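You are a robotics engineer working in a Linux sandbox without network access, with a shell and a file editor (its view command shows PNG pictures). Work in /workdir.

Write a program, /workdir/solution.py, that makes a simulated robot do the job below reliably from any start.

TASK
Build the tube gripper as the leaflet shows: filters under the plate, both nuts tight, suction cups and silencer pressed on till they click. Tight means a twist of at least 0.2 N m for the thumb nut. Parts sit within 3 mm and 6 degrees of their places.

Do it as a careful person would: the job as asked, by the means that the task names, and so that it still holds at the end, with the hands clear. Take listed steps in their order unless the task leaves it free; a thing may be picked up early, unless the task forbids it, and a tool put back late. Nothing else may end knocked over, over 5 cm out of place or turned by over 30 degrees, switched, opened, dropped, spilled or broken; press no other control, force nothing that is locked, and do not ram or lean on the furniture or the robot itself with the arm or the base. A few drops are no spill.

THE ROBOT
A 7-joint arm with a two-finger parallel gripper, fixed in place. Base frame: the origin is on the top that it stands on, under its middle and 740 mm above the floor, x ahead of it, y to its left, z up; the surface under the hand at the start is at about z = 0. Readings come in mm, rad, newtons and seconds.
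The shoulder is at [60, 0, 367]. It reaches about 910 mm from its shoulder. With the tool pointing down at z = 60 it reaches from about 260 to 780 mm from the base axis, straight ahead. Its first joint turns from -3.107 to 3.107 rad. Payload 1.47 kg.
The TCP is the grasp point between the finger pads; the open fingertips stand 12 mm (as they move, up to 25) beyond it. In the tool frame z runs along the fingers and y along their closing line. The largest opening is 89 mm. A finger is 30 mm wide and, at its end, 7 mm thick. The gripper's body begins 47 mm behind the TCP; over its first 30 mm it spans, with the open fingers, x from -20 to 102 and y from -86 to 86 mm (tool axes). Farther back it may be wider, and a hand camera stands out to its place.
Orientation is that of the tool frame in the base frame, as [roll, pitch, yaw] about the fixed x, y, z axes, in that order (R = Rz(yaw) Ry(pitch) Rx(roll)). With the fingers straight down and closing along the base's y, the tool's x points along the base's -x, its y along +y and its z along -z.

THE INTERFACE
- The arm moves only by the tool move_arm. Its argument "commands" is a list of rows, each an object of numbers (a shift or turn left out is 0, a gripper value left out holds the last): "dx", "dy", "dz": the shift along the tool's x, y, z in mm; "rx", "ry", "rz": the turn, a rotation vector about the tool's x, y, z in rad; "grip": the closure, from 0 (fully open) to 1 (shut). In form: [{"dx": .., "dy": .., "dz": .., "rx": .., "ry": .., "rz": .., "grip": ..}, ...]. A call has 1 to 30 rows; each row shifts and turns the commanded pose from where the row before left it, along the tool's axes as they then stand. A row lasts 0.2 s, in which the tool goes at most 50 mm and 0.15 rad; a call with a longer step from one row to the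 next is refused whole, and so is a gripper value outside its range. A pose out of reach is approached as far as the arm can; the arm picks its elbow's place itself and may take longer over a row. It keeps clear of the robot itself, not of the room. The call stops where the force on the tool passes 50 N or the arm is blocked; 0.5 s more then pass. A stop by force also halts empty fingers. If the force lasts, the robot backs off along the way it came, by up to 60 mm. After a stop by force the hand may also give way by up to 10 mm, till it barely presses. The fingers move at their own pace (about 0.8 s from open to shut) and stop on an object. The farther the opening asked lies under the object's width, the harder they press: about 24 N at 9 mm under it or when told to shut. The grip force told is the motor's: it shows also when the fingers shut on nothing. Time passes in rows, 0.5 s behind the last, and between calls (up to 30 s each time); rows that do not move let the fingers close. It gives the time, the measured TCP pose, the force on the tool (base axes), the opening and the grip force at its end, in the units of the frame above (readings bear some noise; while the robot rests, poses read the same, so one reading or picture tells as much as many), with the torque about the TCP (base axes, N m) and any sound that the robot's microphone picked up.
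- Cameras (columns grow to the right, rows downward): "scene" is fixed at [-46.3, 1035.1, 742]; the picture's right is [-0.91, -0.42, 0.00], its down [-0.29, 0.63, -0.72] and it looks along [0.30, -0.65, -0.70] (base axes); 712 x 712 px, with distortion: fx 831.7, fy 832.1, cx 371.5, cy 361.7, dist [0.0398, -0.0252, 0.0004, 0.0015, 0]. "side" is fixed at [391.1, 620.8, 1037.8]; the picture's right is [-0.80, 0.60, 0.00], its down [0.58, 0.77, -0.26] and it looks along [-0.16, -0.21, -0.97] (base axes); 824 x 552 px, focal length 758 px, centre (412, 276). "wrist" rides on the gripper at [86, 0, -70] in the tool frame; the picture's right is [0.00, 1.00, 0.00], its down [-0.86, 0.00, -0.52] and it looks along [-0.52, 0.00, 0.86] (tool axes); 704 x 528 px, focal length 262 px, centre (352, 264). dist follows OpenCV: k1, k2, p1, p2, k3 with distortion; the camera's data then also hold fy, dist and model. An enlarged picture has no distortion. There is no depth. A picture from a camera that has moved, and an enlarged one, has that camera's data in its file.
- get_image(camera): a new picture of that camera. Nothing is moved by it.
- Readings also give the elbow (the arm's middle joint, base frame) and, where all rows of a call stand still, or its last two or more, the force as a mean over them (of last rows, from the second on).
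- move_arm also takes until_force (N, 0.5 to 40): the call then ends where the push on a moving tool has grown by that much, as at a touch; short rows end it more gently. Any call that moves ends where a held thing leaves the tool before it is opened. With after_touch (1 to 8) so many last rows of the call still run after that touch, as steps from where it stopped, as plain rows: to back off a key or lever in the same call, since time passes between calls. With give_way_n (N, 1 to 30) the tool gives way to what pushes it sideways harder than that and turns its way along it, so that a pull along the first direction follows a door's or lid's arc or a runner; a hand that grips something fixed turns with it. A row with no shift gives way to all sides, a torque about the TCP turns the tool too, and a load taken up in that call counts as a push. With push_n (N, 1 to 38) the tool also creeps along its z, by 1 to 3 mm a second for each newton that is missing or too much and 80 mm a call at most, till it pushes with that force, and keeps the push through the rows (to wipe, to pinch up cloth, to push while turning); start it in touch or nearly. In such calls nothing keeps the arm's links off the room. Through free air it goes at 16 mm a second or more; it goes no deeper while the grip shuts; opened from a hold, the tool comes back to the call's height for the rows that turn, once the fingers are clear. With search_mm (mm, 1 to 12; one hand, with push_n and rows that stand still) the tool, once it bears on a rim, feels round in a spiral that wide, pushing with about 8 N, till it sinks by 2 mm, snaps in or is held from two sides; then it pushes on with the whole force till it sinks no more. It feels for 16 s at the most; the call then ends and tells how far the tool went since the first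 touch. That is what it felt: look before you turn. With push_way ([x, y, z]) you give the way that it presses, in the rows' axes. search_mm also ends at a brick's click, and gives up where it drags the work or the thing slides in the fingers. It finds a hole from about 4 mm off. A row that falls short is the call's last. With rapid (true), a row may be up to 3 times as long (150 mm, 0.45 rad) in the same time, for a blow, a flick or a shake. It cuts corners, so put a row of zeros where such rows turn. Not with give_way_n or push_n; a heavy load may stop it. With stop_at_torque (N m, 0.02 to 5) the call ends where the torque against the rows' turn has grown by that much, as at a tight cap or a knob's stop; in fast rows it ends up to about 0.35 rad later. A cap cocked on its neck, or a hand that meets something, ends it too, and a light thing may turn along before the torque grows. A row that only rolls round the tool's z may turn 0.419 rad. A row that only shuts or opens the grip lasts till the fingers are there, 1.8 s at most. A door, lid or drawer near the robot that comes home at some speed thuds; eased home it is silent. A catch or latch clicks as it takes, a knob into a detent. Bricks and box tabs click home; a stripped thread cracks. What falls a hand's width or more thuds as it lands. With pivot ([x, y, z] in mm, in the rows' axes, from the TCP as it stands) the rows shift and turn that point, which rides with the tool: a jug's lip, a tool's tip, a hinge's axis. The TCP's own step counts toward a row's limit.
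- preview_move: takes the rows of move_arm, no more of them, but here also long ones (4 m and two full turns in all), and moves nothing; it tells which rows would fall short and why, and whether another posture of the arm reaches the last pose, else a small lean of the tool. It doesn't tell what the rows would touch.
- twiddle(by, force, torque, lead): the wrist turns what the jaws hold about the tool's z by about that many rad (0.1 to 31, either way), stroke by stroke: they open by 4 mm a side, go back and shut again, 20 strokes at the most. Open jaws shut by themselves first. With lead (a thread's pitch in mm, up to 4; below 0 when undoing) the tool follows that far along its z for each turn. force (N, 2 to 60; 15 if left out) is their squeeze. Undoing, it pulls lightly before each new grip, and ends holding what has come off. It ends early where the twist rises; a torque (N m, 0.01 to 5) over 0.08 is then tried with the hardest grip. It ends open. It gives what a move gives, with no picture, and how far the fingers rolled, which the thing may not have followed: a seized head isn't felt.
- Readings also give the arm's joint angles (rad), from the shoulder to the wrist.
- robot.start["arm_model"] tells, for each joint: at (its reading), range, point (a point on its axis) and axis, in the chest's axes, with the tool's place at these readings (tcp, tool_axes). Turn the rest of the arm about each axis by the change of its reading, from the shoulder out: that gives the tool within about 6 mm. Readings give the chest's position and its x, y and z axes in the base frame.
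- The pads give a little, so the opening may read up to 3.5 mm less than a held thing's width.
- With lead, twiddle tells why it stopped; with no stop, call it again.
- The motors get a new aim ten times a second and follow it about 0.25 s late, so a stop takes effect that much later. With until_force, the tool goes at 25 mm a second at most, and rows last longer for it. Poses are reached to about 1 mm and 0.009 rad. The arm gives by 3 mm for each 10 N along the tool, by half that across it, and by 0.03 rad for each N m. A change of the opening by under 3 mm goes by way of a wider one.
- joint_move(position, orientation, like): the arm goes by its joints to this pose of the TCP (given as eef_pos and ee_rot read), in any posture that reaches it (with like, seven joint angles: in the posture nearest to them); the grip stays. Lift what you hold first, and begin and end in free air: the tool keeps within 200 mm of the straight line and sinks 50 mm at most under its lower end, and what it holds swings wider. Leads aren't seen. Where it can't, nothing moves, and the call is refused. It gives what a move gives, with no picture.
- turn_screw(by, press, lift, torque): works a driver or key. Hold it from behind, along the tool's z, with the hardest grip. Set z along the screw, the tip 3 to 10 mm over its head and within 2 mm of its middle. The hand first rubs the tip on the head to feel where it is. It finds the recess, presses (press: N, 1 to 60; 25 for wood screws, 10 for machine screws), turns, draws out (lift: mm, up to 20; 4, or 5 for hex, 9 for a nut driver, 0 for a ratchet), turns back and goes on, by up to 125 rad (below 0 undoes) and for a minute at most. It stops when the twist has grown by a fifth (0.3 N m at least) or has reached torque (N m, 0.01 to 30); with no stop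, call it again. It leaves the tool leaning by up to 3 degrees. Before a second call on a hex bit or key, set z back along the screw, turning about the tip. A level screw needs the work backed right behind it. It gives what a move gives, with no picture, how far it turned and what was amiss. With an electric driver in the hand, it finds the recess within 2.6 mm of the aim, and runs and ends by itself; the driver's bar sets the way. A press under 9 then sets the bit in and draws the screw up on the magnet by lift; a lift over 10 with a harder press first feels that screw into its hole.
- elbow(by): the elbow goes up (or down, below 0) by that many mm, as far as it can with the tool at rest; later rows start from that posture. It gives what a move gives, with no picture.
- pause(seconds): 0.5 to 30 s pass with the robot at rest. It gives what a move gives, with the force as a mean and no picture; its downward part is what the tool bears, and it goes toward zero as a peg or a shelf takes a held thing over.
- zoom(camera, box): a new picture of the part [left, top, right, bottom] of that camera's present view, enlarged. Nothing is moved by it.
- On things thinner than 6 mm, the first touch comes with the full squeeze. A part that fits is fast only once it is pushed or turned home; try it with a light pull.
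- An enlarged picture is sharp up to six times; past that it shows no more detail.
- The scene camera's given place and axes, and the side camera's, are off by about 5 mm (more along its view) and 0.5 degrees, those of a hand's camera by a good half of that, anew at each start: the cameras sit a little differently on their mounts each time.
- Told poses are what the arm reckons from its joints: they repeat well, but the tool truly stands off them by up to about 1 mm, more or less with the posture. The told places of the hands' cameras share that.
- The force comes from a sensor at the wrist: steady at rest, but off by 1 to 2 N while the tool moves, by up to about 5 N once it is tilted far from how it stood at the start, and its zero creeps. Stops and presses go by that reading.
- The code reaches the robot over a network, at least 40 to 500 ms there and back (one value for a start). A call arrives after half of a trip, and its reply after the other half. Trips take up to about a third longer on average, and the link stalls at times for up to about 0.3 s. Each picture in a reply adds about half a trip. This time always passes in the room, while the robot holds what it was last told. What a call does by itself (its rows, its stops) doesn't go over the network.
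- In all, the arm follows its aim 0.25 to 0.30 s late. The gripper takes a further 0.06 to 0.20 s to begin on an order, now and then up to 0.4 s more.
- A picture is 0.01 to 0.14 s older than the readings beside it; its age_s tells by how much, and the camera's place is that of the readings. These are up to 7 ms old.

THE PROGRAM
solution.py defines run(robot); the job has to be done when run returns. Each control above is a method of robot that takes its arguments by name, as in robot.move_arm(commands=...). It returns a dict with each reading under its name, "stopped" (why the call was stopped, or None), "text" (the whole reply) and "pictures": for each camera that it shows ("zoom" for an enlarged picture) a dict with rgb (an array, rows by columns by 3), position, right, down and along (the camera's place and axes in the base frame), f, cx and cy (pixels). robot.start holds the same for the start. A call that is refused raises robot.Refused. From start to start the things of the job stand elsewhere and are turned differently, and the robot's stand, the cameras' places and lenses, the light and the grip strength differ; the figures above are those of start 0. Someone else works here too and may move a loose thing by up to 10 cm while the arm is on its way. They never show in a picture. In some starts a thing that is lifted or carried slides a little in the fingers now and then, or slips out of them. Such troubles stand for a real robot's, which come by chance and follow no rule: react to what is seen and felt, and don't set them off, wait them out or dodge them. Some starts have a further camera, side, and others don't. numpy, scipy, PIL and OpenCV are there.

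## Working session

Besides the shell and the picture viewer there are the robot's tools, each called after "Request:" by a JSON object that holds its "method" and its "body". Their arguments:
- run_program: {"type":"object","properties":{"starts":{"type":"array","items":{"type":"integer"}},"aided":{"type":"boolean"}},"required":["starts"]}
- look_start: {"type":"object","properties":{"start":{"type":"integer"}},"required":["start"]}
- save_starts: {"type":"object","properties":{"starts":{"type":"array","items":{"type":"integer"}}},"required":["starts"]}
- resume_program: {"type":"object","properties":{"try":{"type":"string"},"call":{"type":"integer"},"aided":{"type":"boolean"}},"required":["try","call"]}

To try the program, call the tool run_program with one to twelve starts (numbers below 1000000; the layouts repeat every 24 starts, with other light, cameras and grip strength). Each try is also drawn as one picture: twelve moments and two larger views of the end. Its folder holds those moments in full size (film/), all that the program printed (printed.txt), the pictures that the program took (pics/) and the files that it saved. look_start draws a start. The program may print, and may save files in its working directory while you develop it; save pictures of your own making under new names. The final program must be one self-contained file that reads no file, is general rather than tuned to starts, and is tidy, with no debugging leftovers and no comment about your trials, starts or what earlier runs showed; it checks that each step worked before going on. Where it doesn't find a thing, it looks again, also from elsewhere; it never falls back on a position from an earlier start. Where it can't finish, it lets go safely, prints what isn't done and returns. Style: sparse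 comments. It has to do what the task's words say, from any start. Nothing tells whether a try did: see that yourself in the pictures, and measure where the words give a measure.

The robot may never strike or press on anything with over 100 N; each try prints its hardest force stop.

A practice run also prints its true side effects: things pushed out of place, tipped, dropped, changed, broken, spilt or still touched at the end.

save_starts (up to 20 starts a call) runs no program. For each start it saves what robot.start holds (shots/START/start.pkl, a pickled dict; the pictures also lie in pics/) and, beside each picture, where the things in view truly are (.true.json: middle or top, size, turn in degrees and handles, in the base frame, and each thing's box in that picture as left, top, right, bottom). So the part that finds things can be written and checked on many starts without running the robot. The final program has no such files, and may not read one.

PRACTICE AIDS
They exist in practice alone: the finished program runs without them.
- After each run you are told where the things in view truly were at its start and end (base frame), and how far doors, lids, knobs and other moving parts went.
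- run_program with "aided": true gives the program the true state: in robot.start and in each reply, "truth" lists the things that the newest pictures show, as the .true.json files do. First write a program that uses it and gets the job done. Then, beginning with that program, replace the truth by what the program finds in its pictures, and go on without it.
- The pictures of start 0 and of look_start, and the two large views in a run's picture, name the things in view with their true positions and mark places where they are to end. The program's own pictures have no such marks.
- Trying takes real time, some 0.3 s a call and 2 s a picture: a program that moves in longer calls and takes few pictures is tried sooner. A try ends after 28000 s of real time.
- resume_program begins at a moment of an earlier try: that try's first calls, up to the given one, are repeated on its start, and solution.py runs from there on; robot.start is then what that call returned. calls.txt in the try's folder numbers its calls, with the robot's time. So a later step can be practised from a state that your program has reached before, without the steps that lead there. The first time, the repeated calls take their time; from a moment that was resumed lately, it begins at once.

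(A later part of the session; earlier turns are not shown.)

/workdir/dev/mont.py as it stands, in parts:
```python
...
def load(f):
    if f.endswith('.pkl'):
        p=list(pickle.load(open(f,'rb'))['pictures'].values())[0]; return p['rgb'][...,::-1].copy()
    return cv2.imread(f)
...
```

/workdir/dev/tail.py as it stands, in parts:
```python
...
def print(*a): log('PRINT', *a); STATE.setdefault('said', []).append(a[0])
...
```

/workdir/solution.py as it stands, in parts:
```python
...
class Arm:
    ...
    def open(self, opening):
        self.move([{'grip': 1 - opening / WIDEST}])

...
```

View /workdir/tmp/v127.png

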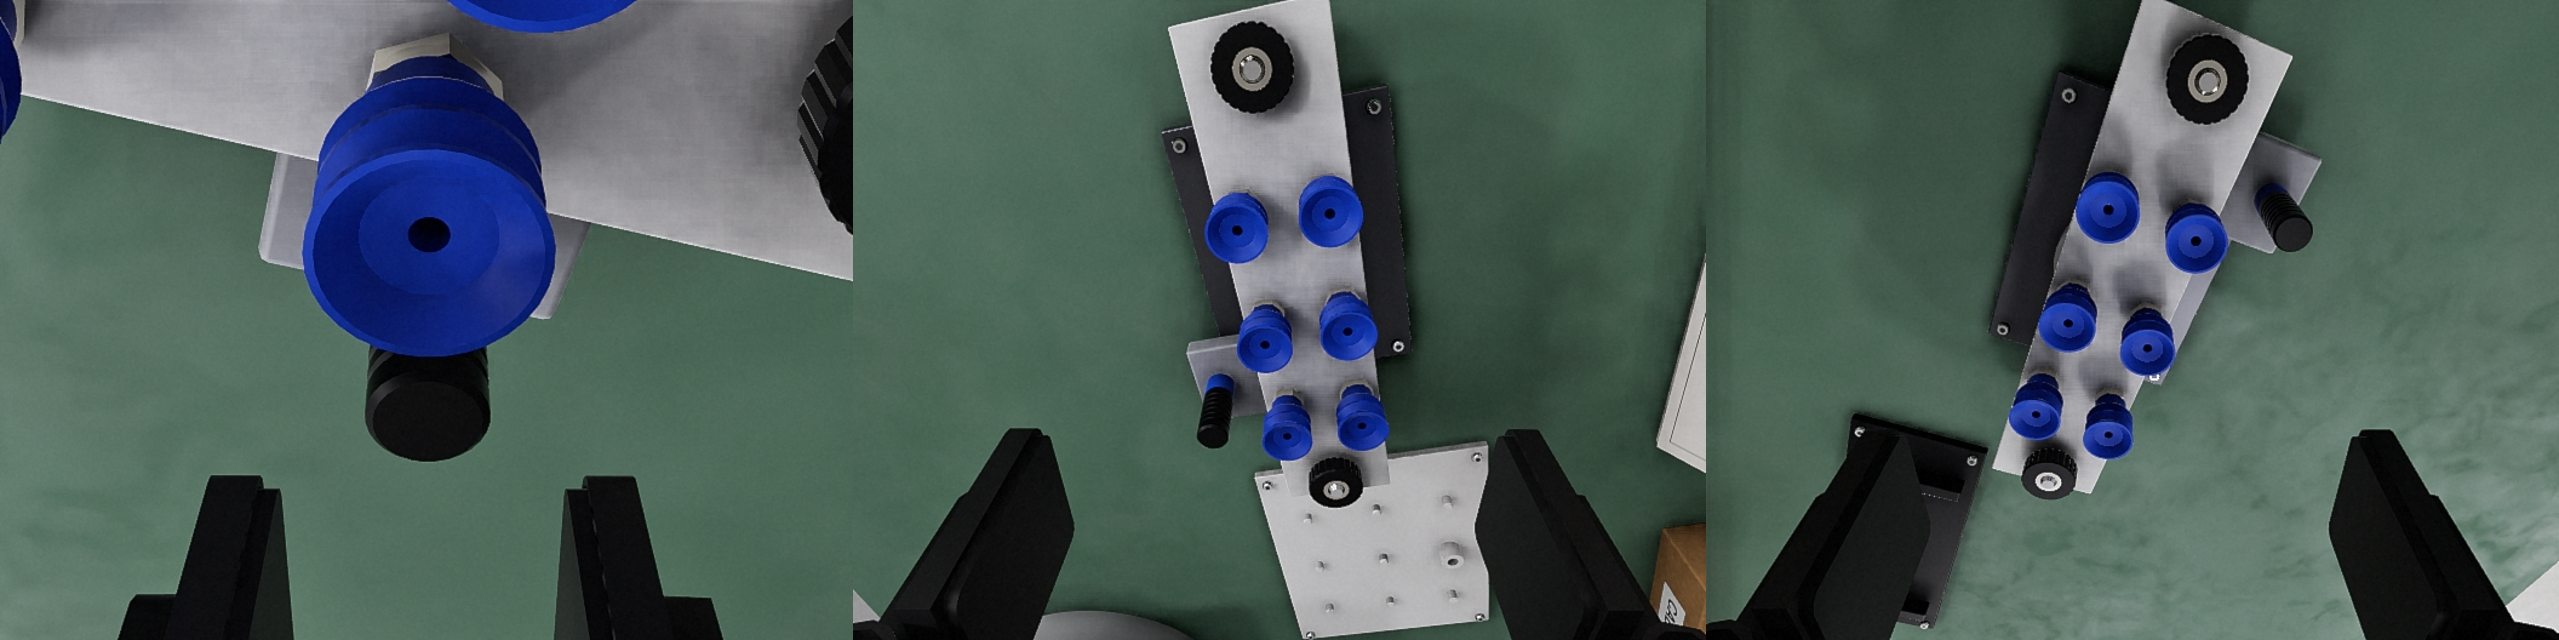

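```bash
cd /workdir && sed -n 1130,1606p solution.py
```

```text
    axis = part.T[:3, 2] * (-1 if part.shape is FILTER and part.T[2, 2] < 0 else 1)
    across = unit(np.cross(Z + 1e-6 * X, axis))
    return pose(part.place, np.column_stack([np.cross(across, axis), across, axis]))


def squared(shape, T):
    """A pose in the tool's frame, turned as the flat pads turn what they hold."""
    axis = unit(T[:3, 2] * [1, 0, 1])
    if shape is FILTER and axis[2] > 0:
        axis = -axis
    return pose(T[:3, 3], np.column_stack([np.cross(-Y, axis), -Y, axis]))


@lru_cache(None)
def ways_to_hold(shape):
    """The tool's poses in the shape's frame, and how much worse each one holds than the best."""
    lean, rank, shift = grid(np.radians(np.arange(-160, 161, 10)), range(len(shape.grips)), shape.shifts).T
    height, depth = np.array(shape.grips)[rank.astype(int)].T
    grips = displaced(nudged(pose(axes=DOWN), np.outer(lean, np.r_[0, 0, 0, Y])), np.outer(height, Z))
    grips[:, :3, 3] += grips[:, :3, 2] * (depth - tip_depth(2 * shape.radius))[:, None]
    grips[:, :3, 3] += shift[:, None] * (X if shape is PLATE else grips[:, :3, 0])
    prices = 0.6 * np.abs(lean) + 0.4 * rank * (1 + rank / 4) + np.abs(shift / shape.shifts[4]) ** 1.5
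    if shape is not PLATE:
        axis = put(np.linalg.inv(grips), np.outer(shape.flanks, Z))
        bite = np.minimum(tip_depth(2 * shape.radius) - axis[..., 2], 16 - np.abs(axis[..., 0])).max(1)
        prices += 1.5 * np.maximum(4 - bite, 0)
    return grips, prices


# ---------------------------------------------------------------- what is where

# price, tilt, drop
RESTS = [(3, 0, 0), (4.5, 0, 4), (6, 0.25, 4), (20, 1.15, 4), (21, 1.15, 11), (23, 1.57, 5), (25, 1.75, 6)]


class Bench:
    def __init__(self):
        self.station, self.backdrop, self.done, self.loose = pose(), STAND, [], []

    def locate(self, pictures, anew):
        def match(marks, reach, turns, place):
            yaw = turn_of(self.station[:3, :3])[2]
            return best_match(pictures, marks, reach, yaw + turns, put(self.station, place))[0]

        if anew:
            self.station = best_match(pictures, STATION_MARKS, 750, np.arange(0, 2 * np.pi, 0.075), cell=8)[0]
        self.station = match(STATION_MARKS, 45, np.linspace(-0.08, 0.08, 9), [0, 0, 0])
        self.backdrop = STAND + moved(LEAFLET, match(LEAFLET_MARKS, 100, np.linspace(-0.3, 0.3, 21), [0, -320, 0]))
        for x in (-430, 430):
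            self.backdrop += moved(PARCEL, match(PARCEL_MARKS, 40, np.linspace(-0.12, 0.12, 7), [x, -318, 0]))

    def home(self, seat):
        return self.station @ pose(seat.place)

    def seat_poses(self, seat):
        return spun(shifted(self.home(seat), seat.slack * Z), seat.shape.spins)

    def solids(self, but=None):
        mounted = [s for seat in self.done if seat is not but for s in moved(seat.shape.solids, self.home(seat))]
        lying = [s for part in self.loose if part is not but for s in part.solids]
        return self.backdrop + moved(FIXTURES + ROOM, self.station) + mounted + lying

    def space(self, but=None, give=0):
        return Space(self.solids(but), give)

    def wanted(self, colour):
        missing = [seat.shape for seat in SEATS if seat not in self.done]
        return [shape for shape in SHAPES if shape.colour == colour and shape in missing]

    def is_gone(self, part, pictures):
        points = put(part.T, part.shape.core)
        for picture in pictures:
            seen = picture.sees(points, self.solids(part))
            if seen.mean() > 0.7 and picture.read(picture.colours[part.shape.colour], points[seen]).mean() < 0.12:
                return True
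        return False

    def update(self, pictures, middle, reach):
        self.loose = [p for p in self.loose if self.wanted(p.shape.colour)
                      and (np.linalg.norm(p.place - middle) > reach or not self.is_gone(p, pictures))]
        if reach > 150 and PLATE not in [thing.shape for thing in self.done + self.loose]:
            self.add(spot_plate(pictures, self.station, self.solids()))
        if reach > 300 and NUT in self.wanted('dark'):
            self.add(spot_bush(pictures, self.station))
        points = np.vstack([grid(np.arange(-600, 600, 3), np.arange(-250, 380, 3), [9, 17, 27]),
                            grid(np.arange(-117, 117, 3), np.arange(-27, 28, 3), [64, 78])])
        points = put(self.station, points)
        points = points[np.linalg.norm((points - middle)[:, :2], axis=1) < reach]
        for shapes in filter(None, map(self.wanted, ('bronze', 'blue', 'dark'))):
            for part in sorted(spot_rounds(pictures, shapes, points, self.solids()), key=lambda part: -part.quality):
                self.add(part)

    def add(self, part):
        twins = [p for p in self.loose if p.is_near(part.shape, part.place)]
        if part.quality > 0.33 and not twins and gaps(self.solids(), part.place[None])[0] > 0:
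            self.loose.append(part)

    def free_spots(self, part):
        spots = put(self.station, grid(np.arange(-480, 481, 20), np.arange(-170, 261, 20), [0]))
        others = [s for s in self.solids(part) if s.frame[2, 3] > 0]
        room = gaps(others, spots + 3 * Z, 200) - part.shape.size
        room = np.minimum(room, gaps(others, spots + 70 * Z, 200) - part.shape.size)
        cost = np.abs(reach_of(spots) - 520) / 100 - np.minimum(room, 110) / 25
        cost += 3 * np.maximum(bearing(spots) - 1.1, 0)
        cost += np.where(room > 20, np.linalg.norm(spots - part.place, axis=1) / 400, np.inf)
        chosen = []
        while len(chosen) < 3 and np.isfinite(cost).any():
            chosen.append(spots[cost.argmin()])
            cost[np.linalg.norm(spots - chosen[-1], axis=1) < 120] = np.inf
        return chosen

    def rests(self, part):
        """Ways to set the part down, the most upright first, each a price and poses; it falls the last bit."""
        spots, now = self.free_spots(part), angle_between(level(part)[:3, 2], Z)
        for price, tilt, drop in RESTS + [(32, now, 3)]:
            if spots and tilt < now + 0.15:
                height = drop - (part.shape.skin @ turn(tilt * Y)[2]).min()
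                spins = np.arange(16) * np.pi / 8 if tilt < 1 else grid([-1.57, 1.57], [-0.4, 0, 0.4]).sum(1)
                yield price, np.array([pose(spot + height * Z, turn((bearing(spot) + spin) * Z) @ turn(side * Y))
                                       for spot in spots for spin in spins for side in {tilt, -tilt}])

    def plan(self, part, seat):
        """The tool's pose and opening to take the part, and where to put it first if it can't go to the seat."""
        for give in (0, 2.5)[:1 + (part.failures > 1)]:
            space, best, least = self.space(part, give), None, np.inf
            for price, goals in chain([(0, self.seat_poses(seat))], self.rests(part)):
                if least < price + 1:
                    break
                tool, opening, cost = space.grasp(part, goals)
                if cost + price < least:
                    best, least = (tool, opening, goals if price else None), cost + price
            if best:
                return best


# ---------------------------------------------------------------- the job

class Job:
    def __init__(self, robot):
        self.robot, self.arm, self.bench = robot, Arm(robot), Bench()
        self.held, self.mount, self.todo, self.begun = None, np.zeros(6), list(SEATS), set()
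        self.doubts = 0  # each one makes the next looks come from another side
        self.mat = mat_colour(robot.start['pictures']['scene']['rgb'])
        self.lens = Picture(robot.start['pictures']['wrist'], self.mat).moved(np.linalg.inv(self.arm.tool))

    def travel(self, tool, opening=None):
        arm = self.arm
        load = put(self.held.T, self.held.shape.skin) if self.held else np.zeros((0, 3))

        def route(give):
            openings = arm.opening, opening or arm.opening
            return self.bench.space(give=give).route(arm.tool, arm.joints, tool, openings, load)

        try:
            first, corners, second = route(0)
        except Blocked:
            arm.feel(shifted(arm.tool, np.clip(250 - arm.tool[2, 3], 1, 60) * Z), 6)
            first, corners, second = route(8)
        if opening and abs(opening - arm.opening) > 1 or not np.allclose(first, arm.tool):
            arm.follow([] if np.allclose(first, arm.tool) else [first], opening=opening)
        for k in range(1, len(corners)):
            arm.sweep(corners[k - 1], corners[k], second if k == len(corners) - 1 else None)
        if not np.allclose(second, tool):
            arm.follow([tool])

    def hand(self):
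        return moved(finger_solids(self.arm.opening) + body_solids(self.arm.opening), self.arm.tool)

    def shoot(self, target=None, field=None):
        """A picture from the hand's camera; with field, enlarged to that many mm about the target."""
        if field is None:
            return Picture(self.robot.get_image(camera='wrist')['pictures']['wrist'], self.mat, self.hand(), self.mount)
        lens, target = self.lens, put(np.linalg.inv(self.arm.tool), target)
        share = field * lens.f[0] / np.linalg.norm(target - lens.eye) / lens.size[1]
        half = np.clip(share, 1 / 6, 0.99) * lens.size / 2
        middle = np.clip(lens.project(target), half, lens.size - half)
        reply = self.robot.zoom(camera='wrist', box=np.round(np.r_[middle - half, middle + half]).astype(int).tolist())
        return Picture(reply['pictures']['zoom'], self.mat, self.hand(), self.mount)

    def views(self, target, count, distance, slant, field=None):
        pictures, rays, side = [], [], min(self.doubts, 1) * turn(2.4 * self.doubts * Z)[0]
        for _ in range(count + 3):
            tool, ray = self.bench.space().viewpoint(target, distance, slant, side, rays, self.arm.joints)
            rays.append(ray)
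            with suppress(Blocked):
                self.travel(tool, WIDEST)
                pictures.append(self.shoot(target, field))
            if len(pictures) == count:
                return pictures
        raise Blocked('no way to a place to look from')

    def wide_views(self, x, y=20):
        return self.views(put(self.bench.station, [x, y, 56]), 3, 330, 0.5)

    def get_bearings(self):
        bench = self.bench
        pictures = [Picture(p, mat_colour(p['rgb']), self.hand()) for p in self.robot.start['pictures'].values()]
        for _ in range(3):
            bench.locate(pictures, anew=True)
            wide = self.wide_views(0)
            self.mat = np.median([mat_colour(p.rgb) for p in wide], 0)
            for picture in wide:
                picture.mat = self.mat
            bench.locate(wide, anew=False)
            close = self.views(put(bench.station, [0, 10, 56]), 4, 220, 0.5, 220)
            station, mount, quality = calibrate(close, bench.station)
            if quality > 0.35:
                break
            pictures += wide
        else:
            raise Trouble('the body was not found')
        self.mount = mount
        for picture in wide + [self.lens]:
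            picture.remount(mount)
        wide += self.wide_views(330) + self.wide_views(-330)
        bench.locate(wide, anew=False)
        bench.station = station
        bench.update(wide, station[:3, 3], 800)

    def survey(self):
        self.doubts += 1
        y = (20, 140, -60)[self.doubts % 3]
        self.bench.update([p for x in (300, 0, -300) for p in self.wide_views(x, y)], self.bench.station[:3, 3], 800)

    def look_round(self, place):
        self.bench.update(self.views(place * [1, 1, 0] + 40 * Z, 3, 280, 0.5), place, 220)

    def close_views(self, part):
        return self.views(part.place, 2, *((280, 0.5, 320) if part.shape is PLATE else (220, 0.68, 160)))

    def inspect(self, part):
        """Measures a loose part and notes its neighbours; whether it is there."""
        bench = self.bench
        pictures = self.close_views(part)
        bench.loose = [p for p in bench.loose if p.measured or part.gap_to(p) > 8 or p is part]
        there = measure(part, pictures, bench.wanted(part.shape.colour), bench.solids(part))
        bench.loose = [p for p in bench.loose if p is not part and not (there and part.gap_to(p) < 4)]
        bench.loose += [part] * there
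        bench.update(pictures, part.place, 85)
        return there

    def find(self, shape):
        surveys, tried = 0, []
        while surveys < 3 and len(tried) < 15:
            likely = [p for p in self.bench.loose if p not in tried and (p.failures < 3 or surveys)
                      and (p.shape is shape or p.shape.colour == shape.colour and not p.measured)]
            if not likely:
                surveys += 1
                self.survey()
                continue
            part = min(likely, key=lambda p: (p.shape is not shape, p.failures, -p.quality))
            tried.append(part)
            with suppress(Blocked):
                if not self.inspect(part):
                    if part.quality > 0.6:
                        self.look_round(part.place)
                elif part.shape is shape:
                    return part
        raise Trouble(f'no {shape.name} was found')

    def holds(self, shape):
        return abs(self.arm.opening - 2 * shape.radius) < 2.5

    def pick(self, part, tool, opening):
        arm, bench, name = self.arm, self.bench, part.shape.name
        before = shifted(tool, -STAND_OFF * tool[:3, 2])
        self.travel(before, opening)
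        arm.settle(before)
        seen = shows(self.shoot(part.place, 3 * part.shape.size), part.shape, part.T, bench.solids(part), 2.2)
        if seen is not None and seen < 0.55:
            raise Trouble(f'the {name} has moved')
        arm.feel(tool, 4)
        if np.linalg.norm(arm.tool[:3, 3] - tool[:3, 3]) > 2.5:
            raise Trouble('the fingers touched something')
        arm.open(0)
        if not self.holds(part.shape):
            raise Trouble(f'the {name} was missed')
        T = np.linalg.inv(arm.tool) @ part.T
        if arm.feel(before, 12):
            if self.holds(part.shape):
                arm.feel(tool, 4)
            raise Trouble(f'the {name} did not come along')
        bench.loose.remove(part)
        self.held = Part(part.shape, squared(part.shape, shifted(T, -T[1, 3] * Y)), failures=part.failures)
        if not self.holds(part.shape):
            raise Trouble(f'the {name} has slipped')

    def check_hold(self):
        held, back = self.held, np.linalg.inv(self.arm.tool)
        if not self.holds(held.shape):
            raise Trouble(f'the {held.shape.name} has slipped')
        picture = self.shoot(put(self.arm.tool, held.place), 3.2 * held.shape.size).moved(back)
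        held.T = squared(held.shape, fit_held(held.shape, picture, held.T, moved(self.bench.solids(), back)))

    def choose(self, goals, stay):
        """The tool's pose at the best of the goals, and the opening to let go there; stay favours near ones."""
        tools = goals @ np.linalg.inv(self.held.T)
        turns = Rotation.from_matrix(tools[:, :3, :3] @ self.arm.tool[:3, :3].T).magnitude()
        shifts = np.linalg.norm(tools[:, :3, 3] - self.arm.tool[:3, 3], axis=1) / 100
        for give in (0, 3, 12):
            tool, opening, _ = self.bench.space(give=give).best_pose(tools, Z, self.held.shape, stay * (turns + shifts))
            if tool is not None:
                return tool, opening
        raise Blocked(f'the {self.held.shape.name} cannot be put down as it is held')

    def hover(self, goals, height):
        """Brings the held part over the best of the goals and measures it there; gives what choose gives."""
        tool, opening = self.choose(goals, 0.05)
        for _ in range(3):
            self.travel(shifted(tool, height * Z))
            self.check_hold()
            tool, opening = self.choose(goals, 2)
            if Rotation.from_matrix(tool[:3, :3] @ self.arm.tool[:3, :3].T).magnitude() < 0.3:
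                return tool, opening
        raise Trouble(f'the {self.held.shape.name} keeps turning in the fingers')

    def let_go(self, opening):
        self.arm.open(opening)
        self.held = None
        self.arm.follow([shifted(self.arm.tool, STAND_OFF * Z)], 25)

    def put_down(self, opening=None):
        arm, held = self.arm, self.held
        arm.feel(shifted(arm.tool, -arm.tool[2, 3] * Z), 4, 2.5)
        self.bench.loose.append(Part(held.shape, arm.tool @ held.T, failures=held.failures))
        self.let_go(opening or 2 * held.shape.radius + 14)

    def fetch(self, seat):
        """Takes up a part for the seat; whether it is held fit to go there, or was only put down in a better way."""
        part = self.find(seat.shape)
        part.failures += 1
        plan = self.bench.plan(part, seat)
        if plan is None:
            raise Blocked(f'the {part.shape.name} cannot be gripped where it is')
        tool, opening, rests = plan
        self.pick(part, tool, opening)
        if rests is not None:
            tool, opening = self.hover(rests, 35)
            self.arm.settle(shifted(tool, 20 * Z))
            self.put_down(opening)
        return rests is None

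    def insert(self, seat):
        arm, lead = self.arm, seat.entry - seat.slack

        def is_home():
            short = put(arm.tool, self.held.place)[2] - self.bench.home(seat)[2, 3]
            return short < seat.slack + 2 and (arm.clicks > clicks or not seat.clicks)

        for _ in range(3):
            tool, opening = self.hover(self.bench.seat_poses(seat), max(lead + 16, 60 * (seat.shape is SILENCER)))
            arm.settle(shifted(tool, (lead + 4) * Z))
            clicks = arm.clicks
            arm.feel(shifted(tool, -(seat.slack + 4) * Z), seat.force, 2)
            if not is_home() and self.holds(seat.shape):
                arm.move([{}] * 10, push_n=seat.force + 6, search_mm=3, push_way=(-Z @ arm.tool[:3, :3]).tolist())
            if is_home():
                return self.let_go(opening)
            arm.feel(shifted(arm.tool, (lead + 16) * Z), 25)
        raise Trouble(f'the {seat.shape.name} did not go home')

    def stroke(self, tool):
        """Turns the nut, and once it meets the plate on in small steps; the greatest twist read at rest."""
        arm, twist = self.arm, 0
        arm.settle(tool)
        zero = arm.reply['ft_torque'][2]
        arm.open(0)
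        if not self.holds(NUT):
            raise Trouble('the thumb nut is not on its stud')
        if arm.move([{'dz': 0.5}] + [{'rz': STROKE / 7}] * 7, stop_at_torque=0.1)['stopped']:
            for _ in range(20):
                twist = max(twist, arm.move([{'rz': 0.08}])['ft_torque'][2] - zero)
                if twist > 1.35 * TIGHT:
                    break
        arm.open(42)
        return twist

    def tighten(self, seat):
        """Runs the nut down its stud; whether it ends tight."""
        place = put(self.bench.home(seat), [0, 0, tip_depth(2 * NUT.radius) - 3])
        tool = facing_down(place, np.array([STROKE / 2]), np.zeros(1))[0]
        self.travel(shifted(tool, STAND_OFF * Z), 42)
        if self.arm.feel(tool, 6):
            raise Trouble('the fingers touched something')
        tight = any(self.stroke(tool) > 1.12 * TIGHT for _ in range(24))
        self.arm.follow([shifted(self.arm.tool, STAND_OFF * Z)], 25)
        return tight

    def verify(self, seat, pictures):
        """Whether the part sits in its place; notes it as mounted, as loose or as missing."""
        bench, shape, home = self.bench, seat.shape, self.bench.home(seat)
        bench.loose = [p for p in bench.loose if not p.is_near(shape, home[:3, 3])]
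        part, solids = Part(shape, home), bench.solids(seat)
        sits = min(shares(pictures, shape, home, solids)) > 0.8
        for again in range(2):
            if not sits:
                self.doubts += again
                pictures = pictures + self.close_views(part)
                sits = np.median(shares(pictures, shape, home, solids)) > 0.8
        there = sits or measure(part, pictures[-2:], [shape], solids)
        off, tilt = part.place - home[:3, 3], angle_between(level(part)[:3, 2], Z)
        sits = there and np.linalg.norm(off) < 2.5 and tilt < 0.1
        mounted = sits or there and shape is NUT and np.linalg.norm(off[:2]) < 2.5 and tilt < 0.15
        bench.done = [other for other in bench.done if other is not seat] + [seat] * bool(mounted)
        bench.loose += [part] * (there and not mounted)
        return sits

    def free_hand(self):
        arm, held = self.arm, self.held
        if held and arm.opening > 4:
            rests = [goals for _, goals in self.bench.rests(Part(held.shape, arm.tool @ held.T))]
            with suppress(Blocked):
                if rests:
                    self.travel(shifted(self.choose(np.vstack(rests), 0.5)[0], STAND_OFF * Z))
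            self.put_down()
        else:
            self.held = None
            arm.open(min(max(arm.opening, 28) + 8, WIDEST))
            arm.feel(shifted(arm.tool, -STAND_OFF * arm.tool[:3, 2]), 15)

    def recover(self):
        self.free_hand()
        with suppress(Blocked):
            self.look_round(self.arm.tool[:3, 3])

    def fill(self, seat):
        bench, upset = self.bench, False
        for _ in range(12):
            try:
                if upset:
                    self.recover()
                    if seat in self.begun:
                        self.verify(seat, [])
                    upset = False
                if seat not in bench.done:
                    if not self.fetch(seat):
                        continue
                    self.begun.add(seat)
                    self.insert(seat)
                    bench.done.append(seat)
                tight = seat.shape is not NUT or self.tighten(seat)
                if self.verify(seat, [self.shoot(bench.home(seat)[:3, 3], 4 * seat.shape.size)]) and tight:
                    return
                raise Trouble(f'the {seat.shape.name} does not sit right')
            except (Trouble, self.robot.Refused) as trouble:
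                print(f'Trying again: {trouble}.')
                upset, self.doubts = True, self.doubts + 1
        raise Trouble(f'the {seat.shape.name} could not be fitted')

    def build(self):
        self.get_bearings()
        for _ in range(3):
            while self.todo:
                self.fill(self.todo[0])
                del self.todo[0]
            pictures = self.views(put(self.bench.station, [0, 10, 75]), 2, 240, 0.5, 280)
            self.todo = [s for s in SEATS if s.shape not in (FILTER, PLATE) and not self.verify(s, pictures)]
            if not self.todo:
                return

    def leave(self):
        if self.todo:
            with suppress(Trouble, self.robot.Refused):
                self.free_hand()
        if self.held:
            self.put_down()
        self.arm.feel(shifted(self.arm.tool, 40 * Z), 10)


def run(robot):
    job = Job(robot)
    for step in (job.build, job.leave):
        try:
            step()
        except Exception as trouble:
            print(f'Stopped: {trouble}.')
    print('Not done: ' + ', '.join(seat.shape.name for seat in job.todo) if job.todo else 'The tube gripper is built.')
```

```bash
cd /workdir && cat > tmp/tri127.py <<'E'
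import json, numpy as np
def cam(n):
    return json.load(open(f'runs/039_start127/pics/{n}_zoom.json'))
def ray(c,u,v):
    d=np.array(c['along'])+np.array(c['right'])*(u-c['cx'])/c['f']+np.array(c['down'])*(v-c['cy'])/c['f']
    return np.array(c['position']), d/np.linalg.norm(d)
s=528/640
A,B=cam(616),cam(618)
a=lambda x,y:ray(A,(x-853)*s,y*s); b=lambda x,y:ray(B,(x-1706)*s,y*s)
pairs={'cup1':((1237,230),(2108,435)),'cup2':((1330,213),(2036,414)),'cup3':((1265,345),(2147,348)),'cup4':((1347,331),(2068,323)),
'cup5':((1286,436),(2196,241)),'cup6':((1361,426),(2108,210)),'studA':((1251,70),(2048,482)),'studB':((1336,490),(2207,82)),'silencer top':((1213,433),(2294,231))}
for k,(p,q) in pairs.items():
    rs=[a(*p),b(*q)]
    M=sum(np.eye(3)-np.outer(d,d) for o,d in rs); v=sum((np.eye(3)-np.outer(d,d))@o for o,d in rs)
    x=np.linalg.solve(M,v)
    print(k,x.round(1),'miss',round(np.linalg.norm(np.cross(x-rs[0][0],rs[0][1])),1))
E
python tmp/tri127.py; grep -n "^CUP\|^SILENCER\|^NUT" -A4 solution.py | head -30
```

```text
cup1 [ 449.3 -239.4   94.7] miss 1.8
cup2 [ 448.9 -272.7   94.1] miss 1.8
cup3 [ 400.  -239.2   94.5] miss 1.9
cup4 [ 399.9 -272.4   94.1] miss 2.0
cup5 [ 351.  -238.5   94. ] miss 2.0
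cup6 [ 350.7 -272.1   94.5] miss 2.1
studA [ 497.9 -255.1   84.3] miss 2.1
studB [ 301.8 -254.7   83.4] miss 1.9
silencer top [ 340.9 -199.1   72.6] miss 1.2
444:NUT = Round('thumb nut', 'dark', [(-2.5, 13.65), (7, 13.65), (7.5, 13.1)], [(8.6, -7.5, -2.5), (13.8, -2.5, 7.5)],
445-            grips=[(2.5, 6), (2.5, 4), (2.5, 2.5), (2.5, 0.5)], faces=[(7.5, 13.1), (7.5, 6.55), (7.5, 4.3)],
446-            marks=[(7.5, 5.4, -1), (7.5, 8, 1), (-7.5, 7.5, -1)])
447:CUP = Round('suction cup', 'blue', [(-12.5, 7.55), (-1, 10.9), (4.5, 11), (11.5, 11.1), (12.5, 11.05)],
448-            [(7.5, -12.5, -3), (11, -3, 12.5)],
449-            grips=[(4, 7.5), (4, 5), (4, 2.5), (6.5, 2), (0, 3)], faces=[(12.5, 11.05), (8.2, 1.95)])
450:SILENCER = Round('silencer', 'dark', [(-21, 2.5), (-11, 7), (-10, 7.75), (20, 7.8), (21, 7)],
451-                 [(3.5, -21, -11), (8, -11, 21)],
452-                 grips=[(10, 11), (10, 6), (3, 5), (3, 2.5)], faces=[(21, 7)])
453-PLATE = Plate()
454-SHAPES = [FILTER, PLATE, NUT, CUP, SILENCER]
```

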